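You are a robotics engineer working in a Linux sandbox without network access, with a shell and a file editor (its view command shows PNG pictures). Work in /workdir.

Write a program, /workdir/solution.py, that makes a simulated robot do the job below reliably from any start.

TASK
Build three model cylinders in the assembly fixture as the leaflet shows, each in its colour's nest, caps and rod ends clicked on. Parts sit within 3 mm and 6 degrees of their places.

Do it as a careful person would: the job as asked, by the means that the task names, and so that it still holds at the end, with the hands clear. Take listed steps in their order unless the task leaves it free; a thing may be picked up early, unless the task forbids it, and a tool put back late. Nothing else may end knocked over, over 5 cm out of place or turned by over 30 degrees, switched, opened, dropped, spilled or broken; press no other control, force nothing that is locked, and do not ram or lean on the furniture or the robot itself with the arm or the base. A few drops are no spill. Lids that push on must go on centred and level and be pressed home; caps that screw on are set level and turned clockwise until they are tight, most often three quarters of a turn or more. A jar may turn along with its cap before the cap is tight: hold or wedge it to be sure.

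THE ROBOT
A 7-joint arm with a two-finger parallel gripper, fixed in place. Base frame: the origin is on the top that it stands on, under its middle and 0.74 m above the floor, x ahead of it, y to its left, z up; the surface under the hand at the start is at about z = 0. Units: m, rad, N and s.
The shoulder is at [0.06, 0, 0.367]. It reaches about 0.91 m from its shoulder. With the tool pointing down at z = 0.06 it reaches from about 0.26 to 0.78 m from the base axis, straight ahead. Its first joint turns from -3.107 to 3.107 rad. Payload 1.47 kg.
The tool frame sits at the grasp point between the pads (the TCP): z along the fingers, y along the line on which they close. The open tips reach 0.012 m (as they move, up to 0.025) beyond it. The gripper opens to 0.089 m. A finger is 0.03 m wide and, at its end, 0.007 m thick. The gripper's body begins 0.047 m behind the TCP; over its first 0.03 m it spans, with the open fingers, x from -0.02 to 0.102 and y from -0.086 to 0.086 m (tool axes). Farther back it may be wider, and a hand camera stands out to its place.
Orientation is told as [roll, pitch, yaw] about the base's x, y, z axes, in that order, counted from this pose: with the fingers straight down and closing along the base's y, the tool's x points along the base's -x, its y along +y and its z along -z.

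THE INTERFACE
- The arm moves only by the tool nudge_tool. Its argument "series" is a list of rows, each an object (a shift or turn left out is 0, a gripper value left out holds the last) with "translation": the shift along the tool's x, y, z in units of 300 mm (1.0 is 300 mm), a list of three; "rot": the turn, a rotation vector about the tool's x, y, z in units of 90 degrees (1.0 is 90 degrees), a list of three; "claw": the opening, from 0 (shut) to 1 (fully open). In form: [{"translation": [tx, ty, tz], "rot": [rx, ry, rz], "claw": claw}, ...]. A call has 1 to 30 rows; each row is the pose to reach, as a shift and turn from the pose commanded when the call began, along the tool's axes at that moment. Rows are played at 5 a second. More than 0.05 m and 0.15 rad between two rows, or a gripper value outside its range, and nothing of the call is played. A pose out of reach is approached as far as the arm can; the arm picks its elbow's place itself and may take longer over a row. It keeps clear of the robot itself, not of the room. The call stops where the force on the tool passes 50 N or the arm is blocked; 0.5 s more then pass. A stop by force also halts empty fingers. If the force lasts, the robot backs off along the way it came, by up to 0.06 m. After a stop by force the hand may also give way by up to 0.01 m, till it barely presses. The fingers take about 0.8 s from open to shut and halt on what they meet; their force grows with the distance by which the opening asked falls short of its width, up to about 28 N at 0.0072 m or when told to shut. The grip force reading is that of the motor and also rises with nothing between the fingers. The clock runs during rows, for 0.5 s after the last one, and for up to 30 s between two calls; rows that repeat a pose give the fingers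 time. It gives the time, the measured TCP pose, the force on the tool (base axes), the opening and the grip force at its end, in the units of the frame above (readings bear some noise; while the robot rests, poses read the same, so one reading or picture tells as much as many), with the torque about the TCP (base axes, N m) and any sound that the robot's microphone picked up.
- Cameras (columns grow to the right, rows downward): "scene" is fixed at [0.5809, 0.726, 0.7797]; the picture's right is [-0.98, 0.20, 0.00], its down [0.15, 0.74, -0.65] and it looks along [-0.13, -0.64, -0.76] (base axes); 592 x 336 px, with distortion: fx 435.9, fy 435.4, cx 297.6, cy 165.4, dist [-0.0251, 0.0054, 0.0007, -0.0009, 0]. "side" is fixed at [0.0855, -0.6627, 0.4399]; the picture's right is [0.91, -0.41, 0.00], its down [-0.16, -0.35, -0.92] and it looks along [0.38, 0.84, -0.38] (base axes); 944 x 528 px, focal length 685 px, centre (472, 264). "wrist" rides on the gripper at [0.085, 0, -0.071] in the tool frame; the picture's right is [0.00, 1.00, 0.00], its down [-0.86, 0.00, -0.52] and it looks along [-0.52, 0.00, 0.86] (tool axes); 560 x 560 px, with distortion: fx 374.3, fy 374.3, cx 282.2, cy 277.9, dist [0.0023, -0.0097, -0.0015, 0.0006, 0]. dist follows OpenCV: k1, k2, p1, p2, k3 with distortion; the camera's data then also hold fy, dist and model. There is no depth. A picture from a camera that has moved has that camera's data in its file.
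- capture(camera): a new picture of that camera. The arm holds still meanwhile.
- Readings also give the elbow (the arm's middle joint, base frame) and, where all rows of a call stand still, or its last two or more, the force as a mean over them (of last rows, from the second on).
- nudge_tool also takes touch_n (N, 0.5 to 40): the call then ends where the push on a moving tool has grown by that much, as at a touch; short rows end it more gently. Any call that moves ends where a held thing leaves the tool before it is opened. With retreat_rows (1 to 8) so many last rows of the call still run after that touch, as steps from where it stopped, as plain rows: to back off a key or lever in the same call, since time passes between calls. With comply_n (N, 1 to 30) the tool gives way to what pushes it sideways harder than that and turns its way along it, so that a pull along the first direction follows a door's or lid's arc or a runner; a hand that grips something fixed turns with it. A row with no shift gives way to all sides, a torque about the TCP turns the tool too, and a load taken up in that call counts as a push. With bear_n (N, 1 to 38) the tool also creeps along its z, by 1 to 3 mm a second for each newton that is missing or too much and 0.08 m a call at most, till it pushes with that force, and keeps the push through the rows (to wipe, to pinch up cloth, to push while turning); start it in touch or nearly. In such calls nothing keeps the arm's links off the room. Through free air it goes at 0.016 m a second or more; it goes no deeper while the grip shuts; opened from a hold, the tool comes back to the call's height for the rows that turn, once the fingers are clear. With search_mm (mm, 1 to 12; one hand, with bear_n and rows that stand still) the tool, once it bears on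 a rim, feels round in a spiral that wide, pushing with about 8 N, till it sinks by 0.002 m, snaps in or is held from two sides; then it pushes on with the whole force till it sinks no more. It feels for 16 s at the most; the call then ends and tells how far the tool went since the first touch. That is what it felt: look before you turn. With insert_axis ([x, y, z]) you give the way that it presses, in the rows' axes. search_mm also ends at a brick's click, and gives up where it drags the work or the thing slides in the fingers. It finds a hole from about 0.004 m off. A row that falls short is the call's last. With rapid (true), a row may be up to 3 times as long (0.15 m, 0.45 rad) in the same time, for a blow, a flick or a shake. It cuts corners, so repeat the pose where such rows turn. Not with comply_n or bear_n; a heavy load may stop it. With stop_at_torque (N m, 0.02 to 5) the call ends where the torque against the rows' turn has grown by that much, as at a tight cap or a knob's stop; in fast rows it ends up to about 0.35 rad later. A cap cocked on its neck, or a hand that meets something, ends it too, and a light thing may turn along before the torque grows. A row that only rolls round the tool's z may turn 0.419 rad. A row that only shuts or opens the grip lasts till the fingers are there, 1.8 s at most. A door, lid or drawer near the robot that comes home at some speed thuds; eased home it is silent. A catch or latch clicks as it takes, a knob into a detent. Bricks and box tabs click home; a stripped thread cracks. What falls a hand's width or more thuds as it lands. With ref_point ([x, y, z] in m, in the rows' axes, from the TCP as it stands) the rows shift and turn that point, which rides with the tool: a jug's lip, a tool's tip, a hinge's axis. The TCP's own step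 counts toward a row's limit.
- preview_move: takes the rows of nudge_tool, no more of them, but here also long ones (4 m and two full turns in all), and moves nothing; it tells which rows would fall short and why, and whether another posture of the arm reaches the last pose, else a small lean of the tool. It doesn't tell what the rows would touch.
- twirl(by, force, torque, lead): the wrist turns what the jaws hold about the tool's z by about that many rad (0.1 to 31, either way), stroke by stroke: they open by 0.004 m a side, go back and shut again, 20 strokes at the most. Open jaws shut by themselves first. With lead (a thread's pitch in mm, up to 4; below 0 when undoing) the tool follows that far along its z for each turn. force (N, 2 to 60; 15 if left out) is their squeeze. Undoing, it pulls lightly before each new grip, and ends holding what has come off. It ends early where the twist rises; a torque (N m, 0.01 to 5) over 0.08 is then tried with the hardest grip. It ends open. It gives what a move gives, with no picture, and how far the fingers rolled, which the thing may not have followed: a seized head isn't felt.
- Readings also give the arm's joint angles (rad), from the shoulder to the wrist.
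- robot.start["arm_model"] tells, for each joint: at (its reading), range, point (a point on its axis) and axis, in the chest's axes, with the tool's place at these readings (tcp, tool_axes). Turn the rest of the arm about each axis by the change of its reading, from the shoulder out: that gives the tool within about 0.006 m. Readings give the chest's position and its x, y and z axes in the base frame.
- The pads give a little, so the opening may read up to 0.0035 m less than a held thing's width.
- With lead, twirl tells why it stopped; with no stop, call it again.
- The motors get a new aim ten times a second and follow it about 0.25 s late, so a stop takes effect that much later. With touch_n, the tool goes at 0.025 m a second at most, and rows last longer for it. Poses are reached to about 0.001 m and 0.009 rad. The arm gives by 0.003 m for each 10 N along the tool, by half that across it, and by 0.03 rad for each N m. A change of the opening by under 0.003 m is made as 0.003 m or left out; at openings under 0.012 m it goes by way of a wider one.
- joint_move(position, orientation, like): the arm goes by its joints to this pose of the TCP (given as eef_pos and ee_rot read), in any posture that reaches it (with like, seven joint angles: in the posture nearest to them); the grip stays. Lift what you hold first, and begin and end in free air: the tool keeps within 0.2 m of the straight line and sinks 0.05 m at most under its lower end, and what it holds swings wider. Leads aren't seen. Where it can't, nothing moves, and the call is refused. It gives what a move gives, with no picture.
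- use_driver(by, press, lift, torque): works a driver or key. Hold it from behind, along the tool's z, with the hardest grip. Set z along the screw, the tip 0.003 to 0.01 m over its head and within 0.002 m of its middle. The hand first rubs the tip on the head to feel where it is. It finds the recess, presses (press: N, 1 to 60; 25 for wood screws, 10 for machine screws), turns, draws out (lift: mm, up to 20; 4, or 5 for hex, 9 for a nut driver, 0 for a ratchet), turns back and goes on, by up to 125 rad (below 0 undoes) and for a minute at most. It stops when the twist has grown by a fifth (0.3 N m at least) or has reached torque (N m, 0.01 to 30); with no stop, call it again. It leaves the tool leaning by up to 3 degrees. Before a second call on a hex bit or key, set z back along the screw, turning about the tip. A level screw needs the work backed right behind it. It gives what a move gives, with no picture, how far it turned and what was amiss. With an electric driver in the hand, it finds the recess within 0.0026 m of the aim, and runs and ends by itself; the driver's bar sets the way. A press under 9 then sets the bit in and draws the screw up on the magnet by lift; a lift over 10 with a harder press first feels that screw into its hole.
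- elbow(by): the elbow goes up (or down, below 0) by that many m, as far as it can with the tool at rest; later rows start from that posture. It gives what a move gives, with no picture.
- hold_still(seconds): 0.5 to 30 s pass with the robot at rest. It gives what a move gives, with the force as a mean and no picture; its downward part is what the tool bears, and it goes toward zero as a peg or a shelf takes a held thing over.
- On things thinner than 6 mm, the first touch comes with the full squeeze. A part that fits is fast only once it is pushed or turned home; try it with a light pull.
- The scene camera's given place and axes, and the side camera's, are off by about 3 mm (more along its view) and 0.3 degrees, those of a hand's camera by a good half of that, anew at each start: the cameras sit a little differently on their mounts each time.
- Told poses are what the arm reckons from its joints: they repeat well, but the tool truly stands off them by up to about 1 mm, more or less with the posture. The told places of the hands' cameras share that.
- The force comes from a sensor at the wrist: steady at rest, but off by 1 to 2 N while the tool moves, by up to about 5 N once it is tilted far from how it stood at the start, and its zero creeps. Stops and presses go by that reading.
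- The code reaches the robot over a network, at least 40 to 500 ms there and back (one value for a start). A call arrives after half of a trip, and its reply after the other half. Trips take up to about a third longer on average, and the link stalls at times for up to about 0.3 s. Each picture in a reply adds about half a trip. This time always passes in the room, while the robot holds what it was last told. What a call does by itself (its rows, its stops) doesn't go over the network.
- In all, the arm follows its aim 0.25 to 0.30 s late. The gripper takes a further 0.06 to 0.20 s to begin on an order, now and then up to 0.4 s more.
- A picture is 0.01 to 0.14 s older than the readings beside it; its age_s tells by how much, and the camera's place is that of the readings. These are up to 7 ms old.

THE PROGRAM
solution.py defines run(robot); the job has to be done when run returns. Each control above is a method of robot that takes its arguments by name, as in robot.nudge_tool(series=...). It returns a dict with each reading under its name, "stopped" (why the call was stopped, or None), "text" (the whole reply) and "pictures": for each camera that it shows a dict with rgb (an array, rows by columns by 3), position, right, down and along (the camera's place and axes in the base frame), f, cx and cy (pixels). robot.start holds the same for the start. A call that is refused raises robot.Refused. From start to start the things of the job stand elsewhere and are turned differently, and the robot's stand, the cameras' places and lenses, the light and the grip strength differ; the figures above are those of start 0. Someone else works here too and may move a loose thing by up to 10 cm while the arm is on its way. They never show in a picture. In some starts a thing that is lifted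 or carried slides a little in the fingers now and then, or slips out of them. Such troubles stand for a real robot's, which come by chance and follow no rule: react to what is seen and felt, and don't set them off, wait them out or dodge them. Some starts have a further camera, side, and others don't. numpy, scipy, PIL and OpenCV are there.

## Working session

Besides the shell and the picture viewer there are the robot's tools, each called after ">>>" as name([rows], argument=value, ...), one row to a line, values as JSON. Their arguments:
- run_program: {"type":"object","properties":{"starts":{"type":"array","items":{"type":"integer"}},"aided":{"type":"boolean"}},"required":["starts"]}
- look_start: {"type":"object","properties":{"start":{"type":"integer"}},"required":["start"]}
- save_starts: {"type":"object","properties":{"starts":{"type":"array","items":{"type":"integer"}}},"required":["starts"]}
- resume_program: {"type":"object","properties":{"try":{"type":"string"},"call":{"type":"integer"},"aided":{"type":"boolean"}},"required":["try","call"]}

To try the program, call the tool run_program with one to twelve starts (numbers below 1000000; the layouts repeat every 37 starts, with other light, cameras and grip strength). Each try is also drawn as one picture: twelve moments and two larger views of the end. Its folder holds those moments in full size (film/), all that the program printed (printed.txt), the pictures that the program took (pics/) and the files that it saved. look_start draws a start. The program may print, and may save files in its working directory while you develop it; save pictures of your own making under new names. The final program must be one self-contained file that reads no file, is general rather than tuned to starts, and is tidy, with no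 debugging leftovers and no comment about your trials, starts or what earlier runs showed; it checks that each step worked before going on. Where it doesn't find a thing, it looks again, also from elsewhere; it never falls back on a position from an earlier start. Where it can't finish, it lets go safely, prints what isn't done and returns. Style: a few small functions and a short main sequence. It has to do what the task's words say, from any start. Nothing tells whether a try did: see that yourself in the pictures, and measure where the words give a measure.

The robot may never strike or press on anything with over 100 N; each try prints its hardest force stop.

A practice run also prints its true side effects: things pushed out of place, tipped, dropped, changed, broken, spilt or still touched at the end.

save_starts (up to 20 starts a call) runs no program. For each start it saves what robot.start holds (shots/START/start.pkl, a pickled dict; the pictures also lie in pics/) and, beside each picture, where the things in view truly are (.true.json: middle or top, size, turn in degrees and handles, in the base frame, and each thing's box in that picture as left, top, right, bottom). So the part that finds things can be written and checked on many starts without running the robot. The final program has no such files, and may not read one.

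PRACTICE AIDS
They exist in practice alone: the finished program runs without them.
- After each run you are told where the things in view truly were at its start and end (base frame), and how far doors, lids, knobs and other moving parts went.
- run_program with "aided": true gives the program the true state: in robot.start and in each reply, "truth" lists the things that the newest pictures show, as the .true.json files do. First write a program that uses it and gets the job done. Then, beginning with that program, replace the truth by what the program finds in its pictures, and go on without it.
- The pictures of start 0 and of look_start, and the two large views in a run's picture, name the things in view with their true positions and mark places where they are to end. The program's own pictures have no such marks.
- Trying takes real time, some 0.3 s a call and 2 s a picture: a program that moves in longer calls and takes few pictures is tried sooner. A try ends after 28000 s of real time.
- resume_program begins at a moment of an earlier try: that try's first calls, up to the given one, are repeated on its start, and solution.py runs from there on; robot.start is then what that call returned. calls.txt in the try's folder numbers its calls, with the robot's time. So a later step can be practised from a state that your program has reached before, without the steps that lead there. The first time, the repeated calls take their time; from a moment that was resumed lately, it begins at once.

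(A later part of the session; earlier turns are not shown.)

```bash
cd /workdir && cat src/10_head.py src/20_view.py src/30_fixture.py
```

```text
"""Builds three model cylinders in the assembly fixture, step by step as the leaflet shows."""
import itertools
from collections import namedtuple

import cv2
import numpy as np
from scipy.ndimage import maximum_filter1d
from scipy.optimize import least_squares
from scipy.spatial import cKDTree
from scipy.spatial.transform import Rotation

UP = np.array([0.0, 0.0, 1.0])

# The robot. Boxes are (low corner, high corner).
SHOULDER = np.array([0.06, 0.0, 0.367])
FOREARM = 0.3512
HINDMOST_ELBOW = (-0.08, 0.287)
NEAREST_WRIST = 0.135
OPEN = 0.0888
CAMERA = np.array([0.085, 0.0, -0.071])
CAMERA_AXES = np.array([[0, 1, 0], [-0.857, 0, -0.5153], [-0.5153, 0, 0.857]])
PLATE = ((-0.14, -0.14, 0.068), (0.141, 0.211, 0.101))
HAND = [((-0.025, -0.05, -0.08), (0.025, 0.05, -0.047)), ((-0.042, -0.05, -0.2), (0.042, 0.05, -0.072)),
        ((0.0, -0.035, -0.13), (0.107, 0.035, -0.06)), ((-0.068, -0.035, -0.17), (0.0, 0.035, -0.085)),
        ((-0.07, -0.07, -0.33), (0.07, 0.07, -0.19)), ((-0.125, -0.06, -0.3), (0.0, 0.06, -0.2))]
HALF_PAD = 0.0155

# The fixture, in its own frame: x along the nests, y away from the labels, origin under the middle nest.
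NEST_X = (-0.075, 0.0, 0.075)
TOP = 0.0162
SWATCHES = [((x - 0.028, -0.0455, TOP), (x - 0.012, -0.0325, TOP)) for x in NEST_X]
LABELS = [((x - 0.009, -0.0455, TOP), (x + 0.029, -0.0325, TOP)) for x in NEST_X]
TABS = [((x - 0.009, -0.017, 0), (x + 0.009, 0.005, 0.008)) for x in (-0.129, 0.129)]
FIXTURE = [((-0.12, -0.051, 0), (0.12, 0.039, TOP))] + TABS
WORK_AREA = ((-0.41, -0.27, 0), (0.41, 0.26, 0))

# The leaflet on its easel, in its own frame: origin under the middle of its lower edge.
LEAFLET = np.array([[x, y, z] for x in (-0.21, 0.21) for y, z in ((0, 0), (0.19, 0.265), (0.19, 0))])

# The parts. A solid is a list of (radius, bottom, top), its main body first. `shade` bounds the brightness
# against the bench, `grip` is the width, bottom and top of the place to hold, `seat` the foot's built-in height.
Kind = namedtuple("Kind", "hue shade solid grip seat")
SHELL = ((0.0198, 0.002, 0.025), (0.0172, 0.025, 0.025))
LARGE_PISTON = ((0.0164, 0.001, 0.0055), (0.005, 0.006, 0.047))
SMALL_PISTON = ((0.0121, 0.001, 0.0058), (0.0045, 0.006, 0.048))
COIL = ((0.008, 0.0005, 0.0105),)
LID = ((0.02, 0.004, 0.011), (0.0165, 0.001, 0.001), (0.006, 0.001, 0.001), (0.006, 0.011, 0.011))
KNOB = ((0.009, 0, 0.015), (0.0055, 0, 0))
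FINE = {"spring": COIL + tuple((r, z, z) for r, z in ((0.0068, 0.0005), (0.0068, 0.0105), (0.008, 0.004), (0.008, 0.007))),
        "rod end": ((0.009, 0, 0.0147), (0.0073, 0.0147, 0.0167), (0.0055, 0, 0), (0.009, 0.0095, 0.0095))}
KINDS = {
    "red housing": Kind("red", (0, 9), SHELL, (0.04, 0.010, 0.025), 0.009),
    "black housing": Kind("grey", (0, 0.55), SHELL, (0.04, 0.010, 0.025), 0.009),
    "silver housing": Kind("grey", (0.55, 9), SHELL, (0.04, 0.010, 0.025), 0.009),
    "large piston": Kind("grey", (0, 0.6), LARGE_PISTON, (0.01, 0.028, 0.046), 0.013),
    "small piston": Kind("grey", (0.75, 9), SMALL_PISTON, (0.01, 0.028, 0.046), 0.013),
    "spring": Kind("grey", (0.4, 0.92), COIL, (0.016, 0.002, 0.011), 0.019),
    "cap": Kind("blue", (0, 9), LID, (0.04, 0.005, 0.011), 0.031),
    "rod end": Kind("yellow", (0, 9), KNOB, (0.018, 0.003, 0.015), 0.0525),
}


class Trouble(Exception):
    """A step can't be done."""


# ---------------------------------------------------------------- geometry

def unit(v):
    return v / np.maximum(np.linalg.norm(v, axis=-1, keepdims=True), 1e-12)


def wrap(angle):
    return (angle + np.pi) % (2 * np.pi) - np.pi


def flat(angle):
    return np.array([np.cos(angle), np.sin(angle), 0.0])


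def about_z(angle):
    return np.array([flat(angle), flat(angle + np.pi / 2), UP]).T


def at_height(p, z):
    return np.array([p[0], p[1], z])


def bearing(p):
    return np.arctan2(p[1] - SHOULDER[1], p[0] - SHOULDER[0])


def span(p):
    return np.hypot(p[0] - SHOULDER[0], p[1] - SHOULDER[1])


def tool_axes(heading, tilt=0.0):
    """The tool with its camera toward `heading` and its fingers leaning that way by `tilt`."""
    c, s = np.cos(tilt), np.sin(tilt)
    return about_z(heading) @ np.array([[c, 0, s], [0, -1, 0], [s, 0, -c]])


def tip_length(width):
    """How far the finger tips reach beyond the TCP: they swing on 55 mm links."""
    return np.sqrt(0.055 ** 2 - (width / 2 - 0.009) ** 2) - 0.030


def finger_boxes(width):
    """Tips, shanks and knuckles of both fingers, in the tool frame."""
    y, z = width / 2, tip_length(width)
    one = [((-0.0155, y, z - 0.02), (0.0155, y + 0.0075, z)),
           ((-0.0155, y, z - 0.06), (0.0155, y + 0.0145, z - 0.018)),
           ((-0.02, y, z - 0.085), (0.02, y + 0.042, z - 0.042))]
    return one + [((a[0], -b[1], a[2]), (b[0], -a[1], b[2])) for a, b in one]


def box_points(box, step=1.0):
    axes = [np.linspace(a, b, 1 + int(np.ceil((b - a) / step))) for a, b in zip(*box)]
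    return np.stack(np.meshgrid(*axes, indexing="ij"), -1).reshape(-1, 3)


def box_distance(points, box):
    beyond = np.maximum(np.array(box[0]) - points, points - np.array(box[1]))
    return np.linalg.norm(np.maximum(beyond, 0), axis=-1) + np.minimum(beyond.max(-1), 0)


def circle(radius, z, count=40):
    """Points of a level circle and its tangents there."""
    a = np.arange(count) * 2 * np.pi / count
    return (np.c_[radius * np.cos(a), radius * np.sin(a), np.full(count, z)],
            np.c_[-np.sin(a), np.cos(a), np.zeros(count)])


def along(axis):
    """Axes whose z is `axis`."""
    return Rotation.from_euler("yz", [np.arccos(np.clip(axis[2], -1, 1)), np.arctan2(axis[1], axis[0])]).as_matrix()


def directions(count):
    """Unit vectors spread evenly over all sides."""
    z = np.linspace(1, -1, count)
    return np.array([np.sqrt(1 - h * h) * flat(2.39996 * i) + h * UP for i, h in enumerate(z)])


class Part(namedtuple("Part", "name solid at axis score")):
    """A solid with its foot `at`; `axis` points from there to its top."""

    @classmethod
    def upright(cls, name, at):
        return cls(name, KINDS[name].solid, np.array(at, float), UP, 0.0)

    @property
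    def stands(self):
        return self.axis[2] == 1 and self.at[2] == 0

    @property
    def height(self):
        return max(top for _, _, top in self.solid)

    @property
    def middle(self):
        return self.at + self.axis * self.height / 2

    @property
    def points(self):
        rings = [circle(radius, z, 24)[0] for radius, *ends in self.solid for z in ends]
        return self.at + np.vstack(rings) @ along(self.axis).T

    def placed(self, middle, axis):
        return self._replace(at=middle - axis * self.height / 2, axis=axis)


class Frame(namedtuple("Frame", "x y yaw")):
    """A frame that lies on the table."""

    def to_base(self, points):
        return np.asarray(points) @ about_z(self.yaw).T + [self.x, self.y, 0]

    def from_base(self, points):
        return (np.asarray(points) - [self.x, self.y, 0]) @ about_z(self.yaw)


# ---------------------------------------------------------------- pictures

class View:
    """A hand camera picture with its camera; `mount` corrects the told place and axes."""

    def __init__(self, picture, mount, width):
        self.rgb = np.asarray(picture["rgb"], np.float32)
        axes = np.array([picture["right"], picture["down"], picture["along"]])
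        self.told = np.array(picture["position"], float), Rotation.from_matrix(axes).as_matrix()
        self.focal = np.array([picture["f"], picture.get("fy", picture["f"])])
        self.centre = np.array([picture["cx"], picture["cy"]])
        self.dist = np.array(picture.get("dist", np.zeros(5)), float)
        self.remount(mount)
        self.bench = np.median(self.rgb, (0, 1)) + 5
        self.free = np.zeros(self.rgb.shape[:2], np.uint8)
        self.free[2:-25, 2:-2] = 1
        self.tool = self.told[1].T @ CAMERA_AXES
        self.tcp = self.told[0] - self.tool @ CAMERA
        for box in finger_boxes(width):
            self.hide(self.tcp + box_points(box, 0.01) @ self.tool.T, 6)

    def remount(self, mount):
        position, axes = self.told
        self.eye = position + axes.T @ mount[:3]
        self.axes = Rotation.from_rotvec(mount[3:]).as_matrix() @ axes

    def project(self, points):
        q = (points - self.eye) @ self.axes.T
        xy = np.clip(q[..., :2] / np.maximum(q[..., 2:], 1e-3), -1.5, 1.5)
        x, y, r2 = xy[..., 0], xy[..., 1], (xy ** 2).sum(-1)
        k1, k2, p1, p2 = self.dist[:4]
        gain = 1 + r2 * (k1 + r2 * k2)
        return np.stack([x * gain + 2 * p1 * x * y + p2 * (r2 + 2 * x * x),
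                         y * gain + 2 * p2 * x * y + p1 * (r2 + 2 * y * y)], -1) * self.focal + self.centre

    def on_plane(self, pixel, z):
        ray = np.append((np.asarray(pixel) - self.centre) / self.focal, 1) @ self.axes
        return self.eye + ray * (z - self.eye[2]) / min(ray[2], -1e-3)

    def sample(self, pixels, image=None):
        image = self.rgb if image is None else image
        grid = pixels.reshape(-1, pixels.shape[-2], 2).astype(np.float32)
        return cv2.remap(image, grid, None, cv2.INTER_LINEAR).reshape(pixels.shape[:-1] + image.shape[2:])

    def colours(self, points):
        return self.sample(self.project(points))

    def sees(self, points):
        return self.sample(self.project(points), self.free) > 0

    def shows(self, points, share=1.0):
        return self.sees(points).mean() >= share and np.linalg.norm(points[0] - self.eye) < 0.55

    def hide(self, points, margin=3):
        """Mask the convex hull of those points that are in or near the field of view."""
        q = (points - self.eye) @ self.axes.T
        points = points[abs(q[:, :2]).max(1) < 1.5 * q[:, 2]]
        if len(points):
            hull = cv2.convexHull(self.project(points).astype(np.int32))
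            cv2.fillConvexPoly(self.free, hull, 0)
            cv2.polylines(self.free, [hull], True, 0, 2 * margin)

    def edges(self, points, tangents, reach):
        """The strongest edge within `reach` pixels of each point: its pixel, normal and weight."""
        pixels = self.project(points)
        along = unit(self.project(points + 1e-4 * tangents) - pixels)
        normal = along[:, ::-1] * [1, -1]
        steps = np.arange(-reach - 1.5, reach + 1.6, 0.5)
        lines = pixels[:, None] + steps[:, None] * normal[:, None]
        left, middle, right = (self.sample(lines + side * along[:, None]) for side in (-1.5, 0, 1.5))
        profile, steps = (left + middle + right) / 3, steps[2:-2]
        slope = (np.linalg.norm(profile[:, 4:] - profile[:, :-4], axis=2)
                 - np.linalg.norm(left - right, axis=2)[:, 2:-2])
        best = 1 + np.argmax((slope * np.exp(-0.5 * (steps / reach) ** 2))[:, 1:-1], 1)
        a, b, c = (slope[np.arange(len(best)), best + k] for k in (-1, 0, 1))
        offset = steps[best] + np.clip(0.25 * (a - c) / np.minimum(a - 2 * b + c, -1e-3), -0.5, 0.5)
        found = pixels + offset[:, None] * normal
        free = (self.sample(pixels, self.free) > 0) & (self.sample(found, self.free) > 0)
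        return found, normal, np.clip((b - 2) / 12, 0, 1) * free


def reddish(rgb):
    return rgb[..., 0] > 1.45 * rgb[..., 1:].max(-1) + 10


# ---------------------------------------------------------------- finding the fixture

def label_edges():
    points, tangents = [], []
    for box in SWATCHES + LABELS:
        corners = box_points(box)[[0, 1, 3, 2, 0]]
        for a, b in zip(corners, corners[1:]):
            share = np.linspace(0.12, 0.88, int(np.linalg.norm(b - a) / 0.0025))[:, None]
            points.append(a + share * (b - a))
            tangents.append(unit(b - a) + 0 * share)
    return np.vstack(points), np.vstack(tangents)


def fit_fixture(views, frame, mount, reaches):
    """Fit the fixture's place and the camera's mount to the label edges; also the share that agrees."""
    points, tangents = label_edges()
    leeway = np.repeat([0.002, 0.003], 3) * (1 if len(views) > 2 else 0.01)

    def misses(x, matches):
        model = Frame(*x[:3]).to_base(points)
        for view, (found, normal, _) in zip(views, matches):
            view.remount(x[3:])
            yield ((view.project(model) - found) * normal).sum(1)

    def cost(x, matches):
        return np.concatenate([m * w for m, (_, _, w) in zip(misses(x, matches), matches)]
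                              + [(x[3:] - mount) / leeway])

    x = np.r_[frame, mount]
    for reach in reaches:
        frame = Frame(*x[:3])
        matches = [v.edges(frame.to_base(points), tangents @ about_z(frame.yaw).T, reach) for v in views]
        x = least_squares(cost, x, args=(matches,), loss="cauchy", f_scale=reach / 3, x_scale=0.001).x
    agree = np.mean([(abs(m) < 0.8) * w for m, (_, _, w) in zip(misses(x, matches), matches)])
    return Frame(*x[:3]), x[3:], agree


def spot_fixture(view):
    """The fixture's frame, from its red swatch and the row of labels; None if it isn't in view."""
    strip = box_points(((-0.115, -0.05, TOP), (0.115, -0.028, TOP)), 0.003)
    strip = strip[np.all([box_distance(strip, box) > 0.001 for box in SWATCHES], 0)]
    white = np.any([box_distance(strip, box) < 1e-6 for box in LABELS], 0)
    pattern, yaws = unit(white - white.mean()), np.radians(np.arange(0, 360, 2))
    _, _, stats, centres = cv2.connectedComponentsWithStats((reddish(view.rgb) * view.free).astype(np.uint8))
    guesses = []
    for centre, swatch in itertools.product(centres[1:][stats[1:, 4] > 15], SWATCHES):
        anchor, middle = view.on_plane(centre, TOP), np.mean(swatch, 0)
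        frames = [Frame(*(anchor - about_z(yaw) @ middle)[:2], yaw) for yaw in yaws]
        grey = view.colours(np.array([f.to_base(strip) for f in frames])).mean(-1)
        likeness = unit(grey - grey.mean(1, keepdims=True)) @ pattern
        guesses.append((likeness.max(), frames[likeness.argmax()]))
    fits = [fit_fixture([view], frame, np.zeros(6), (3, 2, 2)) for _, frame in sorted(guesses)[-4:]]
    frame, _, agree = max(fits, key=lambda fit: fit[2], default=(None, None, 0))
    return frame if agree > 0.78 else None
```

```bash
cd /workdir && cat src/40_parts.py src/45_fallen.py src/50_bench.py
```

```text
def fit_leaflet(views, fixture):
    """The leaflet's frame: its paper is warmer in colour than the bench all along its border."""
    share = np.linspace(0.05, 0.95, 20)[:, None]
    left, top_left, _, right, top_right, _ = LEAFLET
    border = np.vstack([left + share * (right - left), left + share / 2 * (top_left - left),
                        right + share / 2 * (top_right - right)])
    inward = np.repeat([unit(top_left - left), [1, 0, 0], [-1, 0, 0]], len(share), 0)

    def contrast(place, gap):
        sides = fixture.to_base(Frame(*place).to_base(border + gap * np.array([inward, -inward])))
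        total = 0
        for view in views:
            warmth = np.log(view.colours(sides) + 1) @ [1, 0, -1]
            total += np.sum(np.clip(warmth[0] - warmth[1], -0.12, 0.12) * view.sees(sides).all(0))
        return total

    place = np.array([0.0, 0.22, 0.0])
    for share_of_range, gap in ((1.0, 0.01), (0.4, 0.004), (0.15, 0.002)):
        for sweep in ([0, 0.1, 0], [0.2, 0, 0], [0, 0, 0.12]):
            tries = place + np.outer(np.linspace(-1, 1, 41) * share_of_range, sweep)
            scores = np.array([contrast(p, gap) for p in tries])
            place = tries[scores >= scores.max() - 0.03 * np.ptp(scores)].mean(0)
    return Frame(*fixture.to_base(place)[:2], fixture.yaw + place[2])


# ---------------------------------------------------------------- finding parts

def outline(part, eye):
    """The edges of a part that show from `eye`, and their tangents."""
    axes = along(part.axis)
    eye = (eye - part.at) @ axes
    pieces, distance, side = [], np.hypot(*eye[:2]), np.arctan2(eye[1], eye[0])
    for radius, bottom, top in part.solid:
        pieces += [circle(radius, z, int(24 + 2000 * radius)) for z in {bottom, top}]
        if distance > radius:
            rise = np.arange(bottom + 0.001, top, 0.002 * np.linalg.norm(eye) / distance)[:, None] * UP
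            pieces += [(rise + radius * flat(side + sign * np.arccos(radius / distance)), UP + 0 * rise)
                       for sign in (-1, 1)]
    points, tangents = (np.vstack(column) for column in zip(*pieces))
    rays, hidden = eye - points, np.zeros(len(points), bool)
    nearest = -(points * rays)[:, :2].sum(1) / (rays[:, :2] ** 2).sum(1)
    for radius, bottom, top in part.solid:
        first, last = np.sort(([bottom + 1e-5, top - 1e-5] - points[:, 2:]) / rays[:, 2:]).T
        closest = points + rays * np.clip(nearest, np.maximum(first, 0), last)[:, None]
        hidden |= (top > bottom) & (last > 0) & (np.hypot(*closest.T[:2]) < radius - 5e-5)
    return part.at + points[~hidden] @ axes.T, tangents[~hidden] @ axes.T


def match_outline(view, part, reach):
    """For each point of the outline: how it moves as the part shifts and tips, how far its edge is, and a
    weight. These distances and `reach` count in tolerances: 1.2 pixels, or 0.8 mm if that is more."""
    points, tangents = outline(part, view.eye)
    tolerance = max(1.2, 0.0008 * view.focal[0] / np.linalg.norm(view.eye - part.at))
    found, normal, weight = view.edges(points, tangents, reach * tolerance)
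    pixels, normal = view.project(points), normal / tolerance
    moves = list(np.eye(3)) + [np.cross(e, points - part.middle) / part.height for e in along(part.axis).T[:2]]
    slopes = [((view.project(points + 1e-4 * move) - pixels) * normal).sum(1) / 1e-4 for move in moves]
    shown = max(view.sees(points).sum(), 0.7 * len(points))
    return np.transpose(slopes), ((found - pixels) * normal).sum(1), weight / shown


def fit_part(views, part, reaches=(3, 2), loose=False):
    """Shift a part level, or move it freely if `loose`, till its outline fits; also each view's score up to 1."""
    free = np.r_[1, 1, [loose] * 3]
    for reach in reaches:
        matches = [match_outline(view, part, reach) for view in views]
        slopes, misses, weights = (np.concatenate(column) for column in zip(*matches))
        slopes, move = slopes * free, np.zeros(5)
        for scale in np.maximum(reach / 2.0 ** np.arange(5), 0.8):
            trust = weights / weights.max(initial=1e-9) / (1 + ((misses - slopes @ move) / scale) ** 2)
            move = np.linalg.solve(slopes.T * trust @ slopes + 1e5 * np.eye(5), slopes.T @ (trust * misses))
        tipped = part.placed(part.middle + move[:3], unit(along(part.axis) @ [move[4], -move[3], part.height]))
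        part = tipped if loose else part._replace(at=part.at + move[:3])
    return part, np.array([weight @ (abs(miss - slope @ move) < 1) for slope, miss, weight in matches])


def structure(image, blur):
    """The picture's gradients as squared complex numbers, so that their sign doesn't count."""
    image = cv2.GaussianBlur(image, (0, 0), blur)
    return ((cv2.Sobel(image, -1, 1, 0) + 1j * cv2.Sobel(image, -1, 0, 1)) ** 2).sum(-1)


def edge_field(image, free):
    """The picture's edges as complex numbers: twice the normal's angle, and a strength up to 1."""
    field = structure(image, 0.8)
    return field * free / (abs(field) + 40 ** 2)


def rims(view):
    """Yield nameless standing parts wherever the picture, redrawn as from straight above, shows a solid's
    top rim or any turn of a spring."""
    step = view.eye[2] / 330
    middle = view.on_plane(view.centre, 0.0)
    middle = view.eye + (middle - view.eye) * min(1.0, 2 * view.eye[2] / np.linalg.norm(middle - view.eye))
    x, y = np.meshgrid(*[np.arange(-320, 320) * step] * 2)
    pixels = view.project(np.dstack([middle[0] + x, middle[1] + y, 0 * x]))
    field = edge_field(view.sample(pixels), view.sample(pixels, view.free))
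    for solid in {kind.solid for kind in KINDS.values()}:
        radius, _, top = solid[0]
        gain = view.eye[2] / (view.eye[2] - top)
        size = int(radius * gain / step) + 3
        u, v = np.meshgrid(*[np.arange(-size, size + 1)] * 2)
        rim = np.exp(-(np.hypot(u, v) - radius * gain / step) ** 2)
        kernel = rim / rim.sum() * np.exp(2j * np.arctan2(v, u))
        score = sum(cv2.filter2D(np.float32(f(field)), -1, f(kernel)) for f in (np.real, np.imag))
        peaks = (score > 0.27) & (score == cv2.dilate(score, np.ones((size, size))))
        for spot in np.c_[middle[0] + x[peaks], middle[1] + y[peaks]]:
            for z in (0.0, top / 2, top) if solid == COIL else (top,):
                yield Part(None, solid, at_height(spot + (view.eye[:2] - spot) * z / view.eye[2], 0.0), UP, 0.0)


def appearance(view, part):
    """The colour of a standing part's top in parts of the bench's, and the share of plain bench around it."""
    radius, _, top = part.solid[0]
    lean = top / 2 * np.linalg.norm((view.eye - part.at)[:2]) / view.eye[2]
    face = np.vstack([circle(share * radius, top)[0] for share in (0.6, 0.75, 0.9)]) + part.at
    ring = np.vstack([circle(radius + lean + gap, top / 2)[0] for gap in (0.003, 0.007, 0.011)]) + part.at
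    face, ring = face[view.sees(face)], ring[view.sees(ring)]
    if min(len(face), len(ring)) < 20:
        return np.ones(3), 0.0
    around = view.colours(ring) + 5
    light, slopes = np.log(around.mean(1)), np.c_[ring[:, :2], np.ones(len(ring))]
    uneven = light - slopes @ np.linalg.lstsq(slopes, light, rcond=None)[0]
    even, tinted = abs(uneven - np.median(uneven)) < 0.18, np.ptp(np.log(around / view.bench), axis=1) > 0.13
    return np.median(view.colours(face) + 5, 0) / np.median(around, 0), np.mean(even & ~tinted)


def hue(colour):
    red, green, blue = colour
    return "red" if red > 1.6 * green else "yellow" if red > 1.6 * blue else "blue" if blue > 1.4 * red else "grey"


def identify(views, guess):
    """The part that stands here with this shape, by all the views that show the place; else None."""
    views = [view for view in views if view.shows(guess.points, 0.7)]
    if not views:
        return None
    part, fits = fit_part(views, guess)
    colours, plain = zip(*(appearance(view, part) for view in views))
    colour, score = np.median(colours, 0), np.mean(fits * plain) * (1 if len(views) > 1 else 0.85)
    for name, kind in KINDS.items():
        if (kind.solid, kind.hue) == (part.solid, hue(colour)) and kind.shade[0] < colour[1] < kind.shade[1]:
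            return part._replace(name=name, score=score) if score > 0.25 else None
    return None


# ---------------------------------------------------------------- finding a part that lies anyhow

def drawn(view, part):
    """A part's outline in the picture: well-spaced pixels, and normals in the form that edge_field gives."""
    points, tangents = outline(part, view.eye)
    pixels = view.project(points)
    normals = (unit(view.project(points + 1e-4 * tangents) - pixels) @ [1j, -1]) ** 2
    _, apart = np.unique(np.rint(pixels / 2.5) @ [1, 1j], return_index=True)
    return pixels[apart], normals[apart]


def blurred(view, sigma):
    """The picture's sharp edges, thinned to their middle and then spread by `sigma`."""
    fine, coarse = (structure(view.rgb, blur) for blur in (0.8, 2.0))
    crest = np.maximum(np.sqrt(abs(fine)) - np.sqrt(abs(coarse)), 0) ** 2
    field = np.exp(1j * np.angle(fine)) * view.free * crest / (crest + 8 ** 2)
    return cv2.GaussianBlur(np.float32(np.dstack([field.real, field.imag])), (0, 0), sigma)


def agreement(view, field, guesses, middles):
    """How well the picture's edges run along each guess's outline if it is moved to each of `middles`."""
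    centre = view.project(guesses[0].middle)
    step = 0.0022 * view.focal[0] / ((guesses[0].middle - view.eye) @ view.axes[2])
    kernels = np.zeros((len(guesses), 27, 27), np.complex64)
    for kernel, guess in zip(kernels, guesses):
        pixels, normals = drawn(view, guess)
        column, row = np.clip(np.rint((pixels - centre) / step).astype(int) + 13, 0, 26).T
        np.add.at(kernel, (row, column), normals / len(pixels))
    cells, index = np.unique(np.rint((view.project(middles) - centre) / step) @ [1, 1j], return_inverse=True)
    window = np.dstack(np.meshgrid(*[np.arange(-13, 14)] * 2)).reshape(-1, 2)
    patches = view.sample(np.float32(centre + step * np.c_[cells.real, cells.imag])[:, None] + np.float32(step * window), field)
    return (patches.reshape(len(cells), -1) @ kernels.view(np.float32).reshape(len(guesses), -1).T)[index]


def rough_poses(views, part, spot):
    """Yield the likeliest distinct poses of a part in each square around the spot."""
    fields, axes = [blurred(view, 2.0) for view in views], directions(max(120, int(6500 * part.height)))
    cell = box_points(((-0.026, -0.026, -0.02), (0.026, 0.026, 0.03)), 0.0025)
    for square in at_height(spot, 0.025) + box_points(((-0.081, -0.081, 0), (0.081, 0.081, 0)), 0.055):
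        guesses = [part.placed(square, axis) for axis in axes]
        scores = sum(agreement(view, field, guesses, square + cell) for view, field in zip(views, fields))
        scores *= cell[:, 2:] + [guess.points[:, 2].min() for guess in guesses] > -0.003
        for _ in range(5):
            i, k = np.unravel_index(scores.argmax(), scores.shape)
            yield guesses[k]._replace(at=guesses[k].at + cell[i], score=scores[i, k])
            scores[np.ix_(np.linalg.norm(cell - cell[i], axis=1) < 0.012, abs(axes @ axes[k]) > 0.94)] = 0


def body_hue(views, part):
    radius, bottom, top = part.solid[0]
    body = part._replace(solid=[(0.6 * radius, (bottom + top) / 2, (bottom + top) / 2)]).points
    return hue(np.median([view.colours(body) / view.bench for view in views], (0, 1)))


def evidence(views, fields, part):
    """How well the edges bear out a part, up to 1; the more of its outline shows, the more it counts."""
    met, count = 0.0, 0.0
    for view, field in zip(views, fields):
        pixels, normals = drawn(view, part)
        met += (view.sample(pixels, field) @ [1, 1j] * normals.conj()).real.sum()
        count += 2500 * part.solid[0][0] + np.where(view.sample(pixels, view.free), 1, 0.4).sum()
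    return met / count + 0.02 * part.axis[2] * (part.name != "spring") + (hollowness(views, part) if part.name == "rod end" else 0.0)


def hollowness(views, part):
    """Above 0 if a part's foot shows and has a dark hole, below 0 if it shows and has none."""
    rings = [part._replace(solid=[(radius, 0, 0)]).points for radius in (0.002, 0.0072)]
    shades = [np.divide(*(np.median(view.colours(ring)) + 5 for ring in rings))
              for view in views if unit(part.at - view.eye) @ part.axis > 0.3]
    return np.clip(0.85 - np.array(shades), -0.1, 0.1).sum() / len(views)


def locate(views, name, spot):
    """The best match for a part near the spot, whichever way it lies; None if nothing is like it."""
    model = Part(name, FINE.get(name, KINDS[name].solid), spot, UP, 0.0)
    rough = sorted(rough_poses(views, model, spot), key=lambda guess: -guess.score)
    found, fields = [], [blurred(view, 0.7) for view in views]
    for guess in [guess for guess in rough if body_hue(views, guess) == KINDS[name].hue][:20]:
        for sign in (1, -1):
            part, _ = fit_part(views, guess.placed(guess.middle, sign * guess.axis), (5, 4, 3, 3, 2, 2), True)
            if part.points[:, 2].min() > -0.003:
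                found.append(settled(part._replace(score=evidence(views, fields, part))))
    dbg("located", [(p.middle.round(4).tolist(), round(np.degrees(np.arccos(p.axis[2]))), round(float(p.score), 2)) for p in sorted(found, key=lambda p: -p.score)[:30 if "LOG" not in globals() else 4]])
    return max(found, key=lambda part: part.score, default=None)


def settled(part):
    """A spring has no wrong way up, and what is about upright on the bench stands there."""
    if part.name == "spring" and part.axis[2] < 0:
        part = part.placed(part.middle, -part.axis)
    if part.axis[2] > 0.93 and part.at[2] < 0.003:
        part = Part.upright(part.name, at_height(part.middle, 0.0))._replace(score=part.score)
    return part


# ---------------------------------------------------------------- what is known of the bench

class Bench:
    """The fixture, the leaflet, the loose parts and what has been built so far."""

    def __init__(self, fixture):
        self.fixture, self.leaflet, self.parts = fixture, None, []
        self.nests = [fixture.to_base([x, 0, 0]) for x in NEST_X]
        self.built = [[] for _ in NEST_X]

    def assemblies(self):
        """The points of what stands in each nest."""
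        return [np.vstack([part.points for part in parts]) for parts in self.built if parts]

    def things(self, but=None):
        """Points on the fixture and on all parts."""
        return np.vstack([self.fixture.to_base(box_points(((*a[:2], b[2]), b), 0.004)) for a, b in FIXTURE]
                         + [part.points for part in self.parts if part is not but]
                         + self.assemblies())

    def easel(self):
        """Points on the leaflet and on the floor of its easel."""
        left, top, _, right = LEAFLET[:4]
        shares = box_points(((0, 0, 0), (1, 1, 0)), 0.03)
        paper = left + shares[:, :1] * (right - left) + shares[:, 1:2] * (top - left)
        return self.leaflet.to_base(np.vstack([paper, box_points((left, LEAFLET[5]), 0.015)]))

    def obstacles(self, but=None):
        """Points on everything that the hand has to keep off."""
        wall = self.leaflet.to_base(box_points(((-0.7, 0.2, 0), (0.7, 0.2, 0.4)), 0.03))
        plate = box_points((np.subtract(PLATE[0], 0.008), np.add(PLATE[1], 0.008)), 0.015)
        column = [circle(0.09, z)[0] for z in np.arange(0, 0.4, 0.03)]
        return np.vstack([self.things(but), self.easel(), wall, plate] + column)

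    def mask(self, view):
        """Hide all that isn't open bench from a view, and measure the bench's colour in it."""
        fixture = [self.fixture.to_base(box_points(box, 0.02)) for box in FIXTURE]
        for points in fixture + self.assemblies() + [self.easel(), box_points(PLATE, 0.02)]:
            view.hide(points, 2)
        spots = self.fixture.to_base(box_points(WORK_AREA, 0.01))
        if view.sees(spots).sum() > 50:
            view.bench = np.median(view.colours(spots)[view.sees(spots)], 0) + 5

    def mask_known(self, view, marks):
        """Hide the known loose parts and the edges of what is built from a view; the fixture's too if `marks`."""
        hidden = [self.easel(), box_points(PLATE, 0.02)] + [part.points for part in self.parts if part.score > 0.4]
        edges = [outline(part, view.eye)[0] for part in itertools.chain(*self.built)]
        if marks:
            rim = self.fixture.to_base(box_points(FIXTURE[0])[[1, 3, 7, 5, 1]])
            edges += [np.linspace(a, b, 200) for a, b in zip(rim, rim[1:])]
            hidden += [self.fixture.to_base(box_points(box)) for box in SWATCHES + LABELS + TABS]
        for points in hidden:
            view.hide(points, 2)
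        for pixel in itertools.chain(*map(view.project, edges)):
            cv2.circle(view.free, np.rint(pixel).astype(int), 3, 0, -1)

    def spots(self, tilt):
        """Places on the bench that the tool reaches with ease, both upright and with this tilt."""
        grid = self.fixture.to_base(box_points(((-0.38, -0.24, 0), (0.38, 0.18, 0)), 0.02))
        nearest, farthest = np.interp(tilt, [0, 0.6], [0.28, 0.45]), np.interp(tilt, [-0.6, 0], [0.52, 0.66])
        return [spot for spot in grid if nearest < span(spot) < farthest]

    def has_room(self, at, radius):
        local = self.fixture.from_base(at)
        return (box_distance(local, WORK_AREA) < 0.11
                and min(box_distance(local, box) for box in FIXTURE) > radius - 0.004)

    def note(self, views):
        """Take in the parts that these pictures show and drop those that they show to be gone."""
        for view in views:
            self.mask(view)
        guesses = [identify([view], guess) for view in views for guess in rims(view)
                   if self.has_room(guess.at, guess.solid[0][0])]
        standing, parts = [p for p in self.parts if p.stands], [p for p in self.parts if not p.stands]
        kept = [old for old in standing if not is_gone(old, views)]
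        ranked = [(old.score + 0.15, old) for old in kept]
        for part in filter(None, (identify(views, guess) for guess in guesses + standing if guess)):
            confirmed = any(old.name == part.name and overlap(old, part) for old in kept)
            ranked.append((part.score + 0.35 * confirmed, part))
        for _, part in sorted(ranked, key=lambda entry: -entry[0]):
            if not any(rules_out(other, part) for other in parts):
                parts.append(part)
        self.parts = parts

    def named(self, name):
        """The parts of this name, the best seen first; beyond the work area they have to be very like one."""
        parts = [part for part in self.parts if part.name == name
                 and (part.score > 0.45 or box_distance(self.fixture.from_base(part.at), WORK_AREA) < 0.02)]
        return sorted(parts, key=lambda part: -part.score)

    def forget(self, part):
        self.parts = [other for other in self.parts if other is not part]


def overlap(a, b):
    return np.linalg.norm((a.middle - b.middle)[:2]) < a.solid[0][0] + b.solid[0][0] - 0.002


def rules_out(part, other):
    """Two parts can't stand in one place, but a fallen one may lean on another that was well seen."""
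    return overlap(part, other) and (part.stands or other.name == part.name or other.score < 0.4)


def is_gone(part, views):
    return any(view.shows(part.points) and fit_part([view], part)[1][0] < 0.2 for view in views)
```

```bash
cd /workdir && cat src/60_arm.py src/70_plan.py
```

```text
# ---------------------------------------------------------------- moving

class Pose(namedtuple("Pose", "at heading tilt")):
    """Where the TCP is, which way the camera stands from it and how far the fingers lean that way."""

    @property
    def axes(self):
        return tool_axes(self.heading, self.tilt)

    @property
    def turn(self):
        """The heading, counted from straight outward."""
        return wrap(self.heading - bearing(self.at))

    @property
    def wrist(self):
        """The wrist's place, from the shoulder."""
        offset = tool_axes(bearing(self.at), self.tilt * np.cos(self.turn))[:, 0]
        return self.backed(0.2468).at - 0.076 * offset - SHOULDER

    def backed(self, distance):
        return self._replace(at=self.at - distance * self.axes[:, 2])

    def raised(self, z):
        return self._replace(at=at_height(self.at, z))

    def turned(self, turn):
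        return self._replace(heading=bearing(self.at) + turn)

    def unfolded(self):
        """Moved outward if the wrist would else meet the body or the elbow lean back over the shoulder."""
        outward, (elbow_out, elbow_up) = flat(bearing(self.at)), HINDMOST_ELBOW
        least = max(NEAREST_WRIST, elbow_out + np.sqrt(max(FOREARM ** 2 - (self.wrist[2] - elbow_up) ** 2, 0)))
        return self._replace(at=self.at + max(least - self.wrist @ outward, 0) * outward)


def interpolate(poses, step, turn_step):
    """Poses along straight lines; the hand turns the way that keeps its last joint off the limit."""
    path = []
    for a, b in zip(poses, poses[1:]):
        first, last = (bearing(p.at) + p.turn for p in (a, b))
        count = 1 + int(max(np.linalg.norm(b.at - a.at) / step, np.hypot(last - first, b.tilt - a.tilt) / turn_step))
        path += [Pose(a.at + s * (b.at - a.at), first + s * (last - first), a.tilt + s * (b.tilt - a.tilt))
                 for s in np.arange(1, count + 1) / count]
    return path


def between(start, *goals, step=0.04, turn_step=0.125):
    """A path that is easy on the elbow: the hand turns where it leans least and keeps away from the shoulder."""
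    corners = [start]
    for goal in goals:
        steep, leaning = sorted((corners[-1], goal), key=lambda pose: abs(pose.tilt))
        corners += [steep.turned(leaning.turn), goal] if abs(steep.tilt - leaning.tilt) > 0.2 else [goal]
    return interpolate([start] + [p.unfolded() for p in interpolate(corners, step, turn_step)], step, turn_step)


class Arm:
    """Moves the tool to poses in the base frame and keeps the elbow upright."""

    def __init__(self, robot):
        self.robot, self.mount, self.snapped = robot, np.zeros(6), False
        self.at, self.axes = np.zeros(3), np.eye(3)
        self.take(robot.start)

    def take(self, reply, trust=1.0):
        """Note a reply and draw the reckoned command toward the measured pose."""
        self.reply = reply
        self.measured = np.array(reply["eef_pos"])
        axes = Rotation.from_euler("xyz", reply["ee_rot"]).as_matrix() @ tool_axes(np.pi)
        slack = Rotation.from_matrix(self.axes.T @ axes).as_rotvec()
        if reply["stopped"] or np.linalg.norm(self.measured - self.at) > 0.002 or np.linalg.norm(slack) > 0.02:
            trust = 1.0
        self.at = self.at + trust * (self.measured - self.at)
        self.axes = self.axes @ Rotation.from_rotvec(trust * slack).as_matrix()
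        self.width = reply["gripper_width"]
        self.snapped |= "snap" in reply["text"]

    @property
    def pose(self):
        heading = np.arctan2(self.axes[0, 1], -self.axes[1, 1])
        return Pose(self.at, heading, np.arctan2(self.axes[2, 0], -self.axes[2, 2]))

    def rows(self, poses):
        return [dict(translation=(self.axes.T @ (p.at - self.at) / 0.3).tolist(),
                     rot=(Rotation.from_matrix(self.axes.T @ p.axes).as_rotvec() / (np.pi / 2)).tolist())
                for p in poses]

    def reaches(self, *poses):
        return not self.robot.preview_move(series=self.rows(poses)).get("would fall short")

    def move(self, *goals, width=None, step=0.04, **options):
        """Go through the goals; False if the move was stopped or fell short."""
        poses = between(self.pose, *goals, step=step)
        while poses:
            batch, poses = poses[:28], poses[28:]
            rows = self.rows(batch if poses else batch + batch[-1:])
            if width is not None:
                rows[0]["claw"] = min(width / OPEN, 1.0)
            reply = self.robot.nudge_tool(series=rows, **options)
            self.at, self.axes = batch[-1].at, batch[-1].axes
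            self.take(reply, 0.4)
            if reply["stopped"] or np.linalg.norm(self.measured - batch[-1].at) > 0.012:
                return False
        return True

    def glide(self, *goals, width=None, step=0.04):
        """The same through free air, in stages between which the elbow is set upright."""
        path = between(self.pose, *goals, step=step)
        for stage in np.array_split(np.arange(len(path)), 1 + len(path) // 13):
            if not self.move(*(path[i] for i in stage), width=width, step=step):
                return False
            if abs((self.reply["elbow"] - SHOULDER) @ flat(bearing(self.at) + np.pi / 2)) > 0.05:
                self.straighten(self.reply["joint angles"])
        return True

    def rise(self, z):
        """Go straight up to this height; slowly if the fingers lean inward, where the wrist is nearly straight."""
        return z < self.at[2] + 0.005 or self.move(self.pose.raised(z), step=0.005 if self.pose.tilt < -0.1 else 0.015)

    def straighten(self, joints):
        """Stay in place and take the posture like `joints` that lies in one upright plane."""
        orientation = Rotation.from_matrix(self.axes @ tool_axes(np.pi).T).as_euler("xyz")
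        like = [bearing(self.at), joints[1], 0.0, joints[3], 0.0, joints[5], -self.pose.turn]
        try:
            self.take(self.robot.joint_move(position=self.at.tolist(), orientation=orientation.tolist(),
                                            like=[float(angle) for angle in like]), 0.4)
        except self.robot.Refused:
            self.take(self.robot.elbow(by=0.2), 0.4)

    def grip(self, width):
        self.take(self.robot.nudge_tool(series=[dict(claw=min(width / OPEN, 1.0))]), 0.0)

    def bear(self, force, **options):
        self.take(self.robot.nudge_tool(series=[dict(translation=[0, 0, 0])] * 8, bear_n=force, **options))

    def unwind(self, at):
        """Go to `at` and take the upright posture, with the camera on the outer side."""
        start = self.pose
        self.move(start.raised(at[2]), Pose(at, 0.0, 0.0).turned(start.turn), width=OPEN)
        self.take(self.robot.joint_move(position=at.tolist(), orientation=[0.0, 0.0, np.pi],
                                        like=[0.0, -0.2, 0.0, 2.1, 0.0, 1.2, 0.0]))

    def look(self):
        return View(self.robot.capture(camera="wrist")["pictures"]["wrist"], self.mount, self.width)



# ---------------------------------------------------------------- planning

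HOVER = 0.075
CARRY = 0.027
GAP = 0.012
ENOUGH_ROOM = 0.005
TILTS = (0, -0.3, -0.45, -0.6, 0.25, 0.45, 0.65, 0.85)
DEPTHS = (0.011, 0.008, 0.006, 0.004, 0.002)
OFFSETS = (0, -0.005, 0.005, -0.01, 0.01, -0.0115, 0.0115)


def clearance(obstacles, pose, widths, sweep=0.0):
    """The hand's distance from the obstacles at this pose and for `sweep` behind it."""
    near = (obstacles[np.linalg.norm(obstacles - pose.backed(0.14).at, axis=1) < 0.25] - pose.at) @ pose.axes
    boxes = HAND + [box for width in widths for box in finger_boxes(width)]
    lowest = min((pose.at + box_points(box) @ pose.axes.T)[:, 2].min() for box in HAND)
    return min(box_distance(near, (np.subtract(low, sweep * UP), high)).min(initial=lowest) for low, high in boxes)


class Grasp(namedtuple("Grasp", "pose part width opening")):
    """A pose of the hand, the part that it takes there, told in the tool frame, and the jaws' shut and open width."""

    @classmethod
    def on(cls, part, pose, *widths):
        return cls(pose, part._replace(at=(part.at - pose.at) @ pose.axes, axis=part.axis @ pose.axes), *widths)

    @property
    def upright_tilt(self):
        """The tool's tilt at which the part is upright; 0 if it is held by its ends."""
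        x, y, z = self.part.axis
        return np.arctan2(x, -z) if abs(y) < 0.7 else 0.0

    def resting(self, spot, heading, most_tilt=1.05):
        """The pose that puts the part on the bench, as upright as the hand can; also how far it then drops."""
        pose = Pose(spot, heading, np.clip(self.upright_tilt, -0.6, most_tilt))
        part, fingers = ((p @ pose.axes[2]).min() for p in (self.part.points, finger_corners(self.width)))
        at = at_height(spot - pose.axes @ self.part.middle, -min(part, fingers - 0.001))
        return pose._replace(at=at), max(part - fingers, 0.0)


def finger_corners(width):
    return box_points(finger_boxes(width)[0])


def most_turn(part, tilt):
    """How far a leaning hand may turn from straight outward: the folded arm would swing its elbow out."""
    return 0.35 if tilt > 0 and span(part.at) < 0.68 else 1.3


def standing_grasps(part, yaw):
    """Yield (cost, pose, width) for the ways to take a part: upright or leaning, mid-pad or near a pad's edge."""
    width, bottom, top = KINDS[part.name].grip
    for heading, tilt, offset in itertools.product(yaw + np.arange(48) * np.pi / 24, TILTS, OFFSETS):
        turn = abs(wrap(heading - bearing(part.at)))
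        low = max(bottom - 0.003, 0.002) if tilt else bottom
        entry = low + abs(np.sin(tilt)) * (HALF_PAD + np.sign(tilt) * offset)
        if turn < (most_turn(part, tilt) if tilt else 2.0) and entry < top - 0.0045:
            tips = tool_axes(heading, tilt) @ [offset, 0, tip_length(width)]
            yield (0.0005 * turn + 0.15 * abs(offset) + 0.003 * (abs(tilt) * (1 + 2 * turn) + (tilt != 0)),
                   Pose(at_height(part.at, entry) - tips, heading, tilt), width)


def fallen_grasps(part):
    """The same for a fallen part: by its sides, so that it can be stood up, or else by its ends, to move it."""
    (radius, *body), (width, *grip) = part.solid[0], KINDS[part.name].grip
    sides = [(width, np.mean(grip))] if part.axis[2] > 0.55 or "piston" in part.name else []
    sides += [(2 * radius, np.mean(body))] if part.axis[2] <= 0.55 else []
    for heading, tilt in itertools.product(np.arctan2(*part.axis[1::-1]) + np.arange(32) * np.pi / 16, TILTS):
        turn, axes = abs(wrap(heading - bearing(part.at))), tool_axes(heading, tilt)
        askew = abs(part.axis @ axes[:, 1])
        if turn > (most_turn(part, tilt) if tilt else 2.7) or 0.3 < askew < 0.97:
            continue
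        ease = 0.0003 * turn + 0.002 * abs(tilt) * (1 + turn) + 0.015 * askew
        places = sides if askew < 0.5 else [(part.height, part.height / 2)]
        for (width, height), offset, depth in itertools.product(places, OFFSETS, DEPTHS):
            pose = Pose(part.at + height * part.axis - axes @ [offset, 0, tip_length(width) - depth], heading, tilt)
            if pose.at[2] + (finger_corners(width) @ axes[2]).min() > 0.001:
                grasp = Grasp.on(part, pose, width, width)
                rest, drop = grasp.resting(part.at, heading)
                hold = 0.1 * abs(offset) + 0.8 * max(0.006 - depth, 0.1 * (0.011 - depth)) + 0.04 * height
                lean = max(abs(grasp.upright_tilt - rest.tilt) - 0.4, 0)
                yield ease + hold + 0.002 * abs(rest.tilt) + 0.012 * lean + 0.3 * drop, pose, width


def plan_grasp(arm, bench, part):
    """The cheapest grasp with enough room that the arm reaches; None if there is none."""
    obstacles, best, best_worth = bench.obstacles(but=part), None, -1.0
    grasps = standing_grasps(part, bench.fixture.yaw) if part.stands else fallen_grasps(part)
    grasps = [(cost + GAP - gap, pose, width, width + gap) for cost, pose, width in grasps for gap in (GAP, GAP / 2)]
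    for cost, pose, *widths in sorted(grasps, key=lambda grasp: grasp[0]):
        if ENOUGH_ROOM - cost <= best_worth:
            break
        if pose.wrist @ flat(bearing(pose.at)) > NEAREST_WRIST and np.linalg.norm(pose.wrist) < 0.636:
            room = min(clearance(obstacles, pose, widths, HOVER), ENOUGH_ROOM)
            if room > max(best_worth + cost, 0.0005) and is_reachable(arm, pose):
                best, best_worth = Grasp.on(part, pose, *widths), room - cost
    dbg("plan", part.name, part.at, part.score, best and (best.pose.at.round(4), round(wrap(best.pose.heading - bearing(part.at)), 2), best.pose.tilt), best_worth, *(("ODD", part.axis, best.part.middle, best.upright_tilt, best.width, best.opening) if best and not part.stands else ()))
    return best


def is_reachable(arm, pose):
    """Steep poses well away from the robot's body need no preview."""
    if box_distance(at_height(pose.at, 0.08), PLATE) > 0.13 and np.linalg.norm(pose.wrist) < 0.62 and abs(pose.tilt) < 0.5:
        return True
    return arm.reaches(*between(arm.pose, pose.backed(HOVER), step=0.1, turn_step=0.4), pose)


def travel(arm, bench, goal, width=None):
    """Up, across at a height that clears everything, and down to the goal."""
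    obstacles = bench.obstacles()
    arm.rise(0.095)
    for z in (0.13, 0.19, 0.26, 0.33):
        across = [pose.raised(max(z, pose.at[2])) for pose in (arm.pose, goal)]
        if all(clearance(obstacles, pose, [width or arm.width]) > 0.01 for pose in between(*across)):
            break
    return arm.glide(*across, goal, width=width)


def carry(arm, bench, grasp, goal, margin=0.011):
    """Bring a part over the goal, low and round other things, so that it stays upright if it slips out."""
    obstacles, things = bench.obstacles(), bench.things()
    plan = cKDTree(things[:, :2])

    def risk(via):
        legs = [np.linspace(a[:2], b[:2], 30) for a, b in ((arm.at, via), (via, goal.at))]
        return sum(np.linalg.norm(leg[0] - leg[-1]) * (0.1 + np.mean(plan.query(leg)[0] < 0.035)) for leg in legs)

    def height(pose):
        points = pose.at + grasp.part.points @ pose.axes.T
        under = things[np.concatenate(plan.query_ball_point(points[:, :2], margin + 0.003)).astype(int), 2]
        low = pose.at[2] - points[:, 2].min() + max(CARRY, under.max(initial=0) + margin)
        return max(low + np.arange(0, 0.08, 0.01),
                   key=lambda z: min(clearance(obstacles, pose.raised(z), [arm.width]), 0.006) - 0.01 * z)

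    tilt = min(arm.pose.tilt, goal.tilt, key=abs)
    via = Pose(min([goal.at] + bench.spots(tilt), key=risk), 0.0, tilt).turned(goal.turn)
    path = between(arm.pose, via, goal, step=0.02)
    heights = maximum_filter1d([height(pose) for pose in path], 3)
    path = [pose.raised(z) for pose, z in zip(path, heights)]
    return arm.rise(heights[0]) and arm.glide(*path, step=0.025) and holds(arm, grasp)
```

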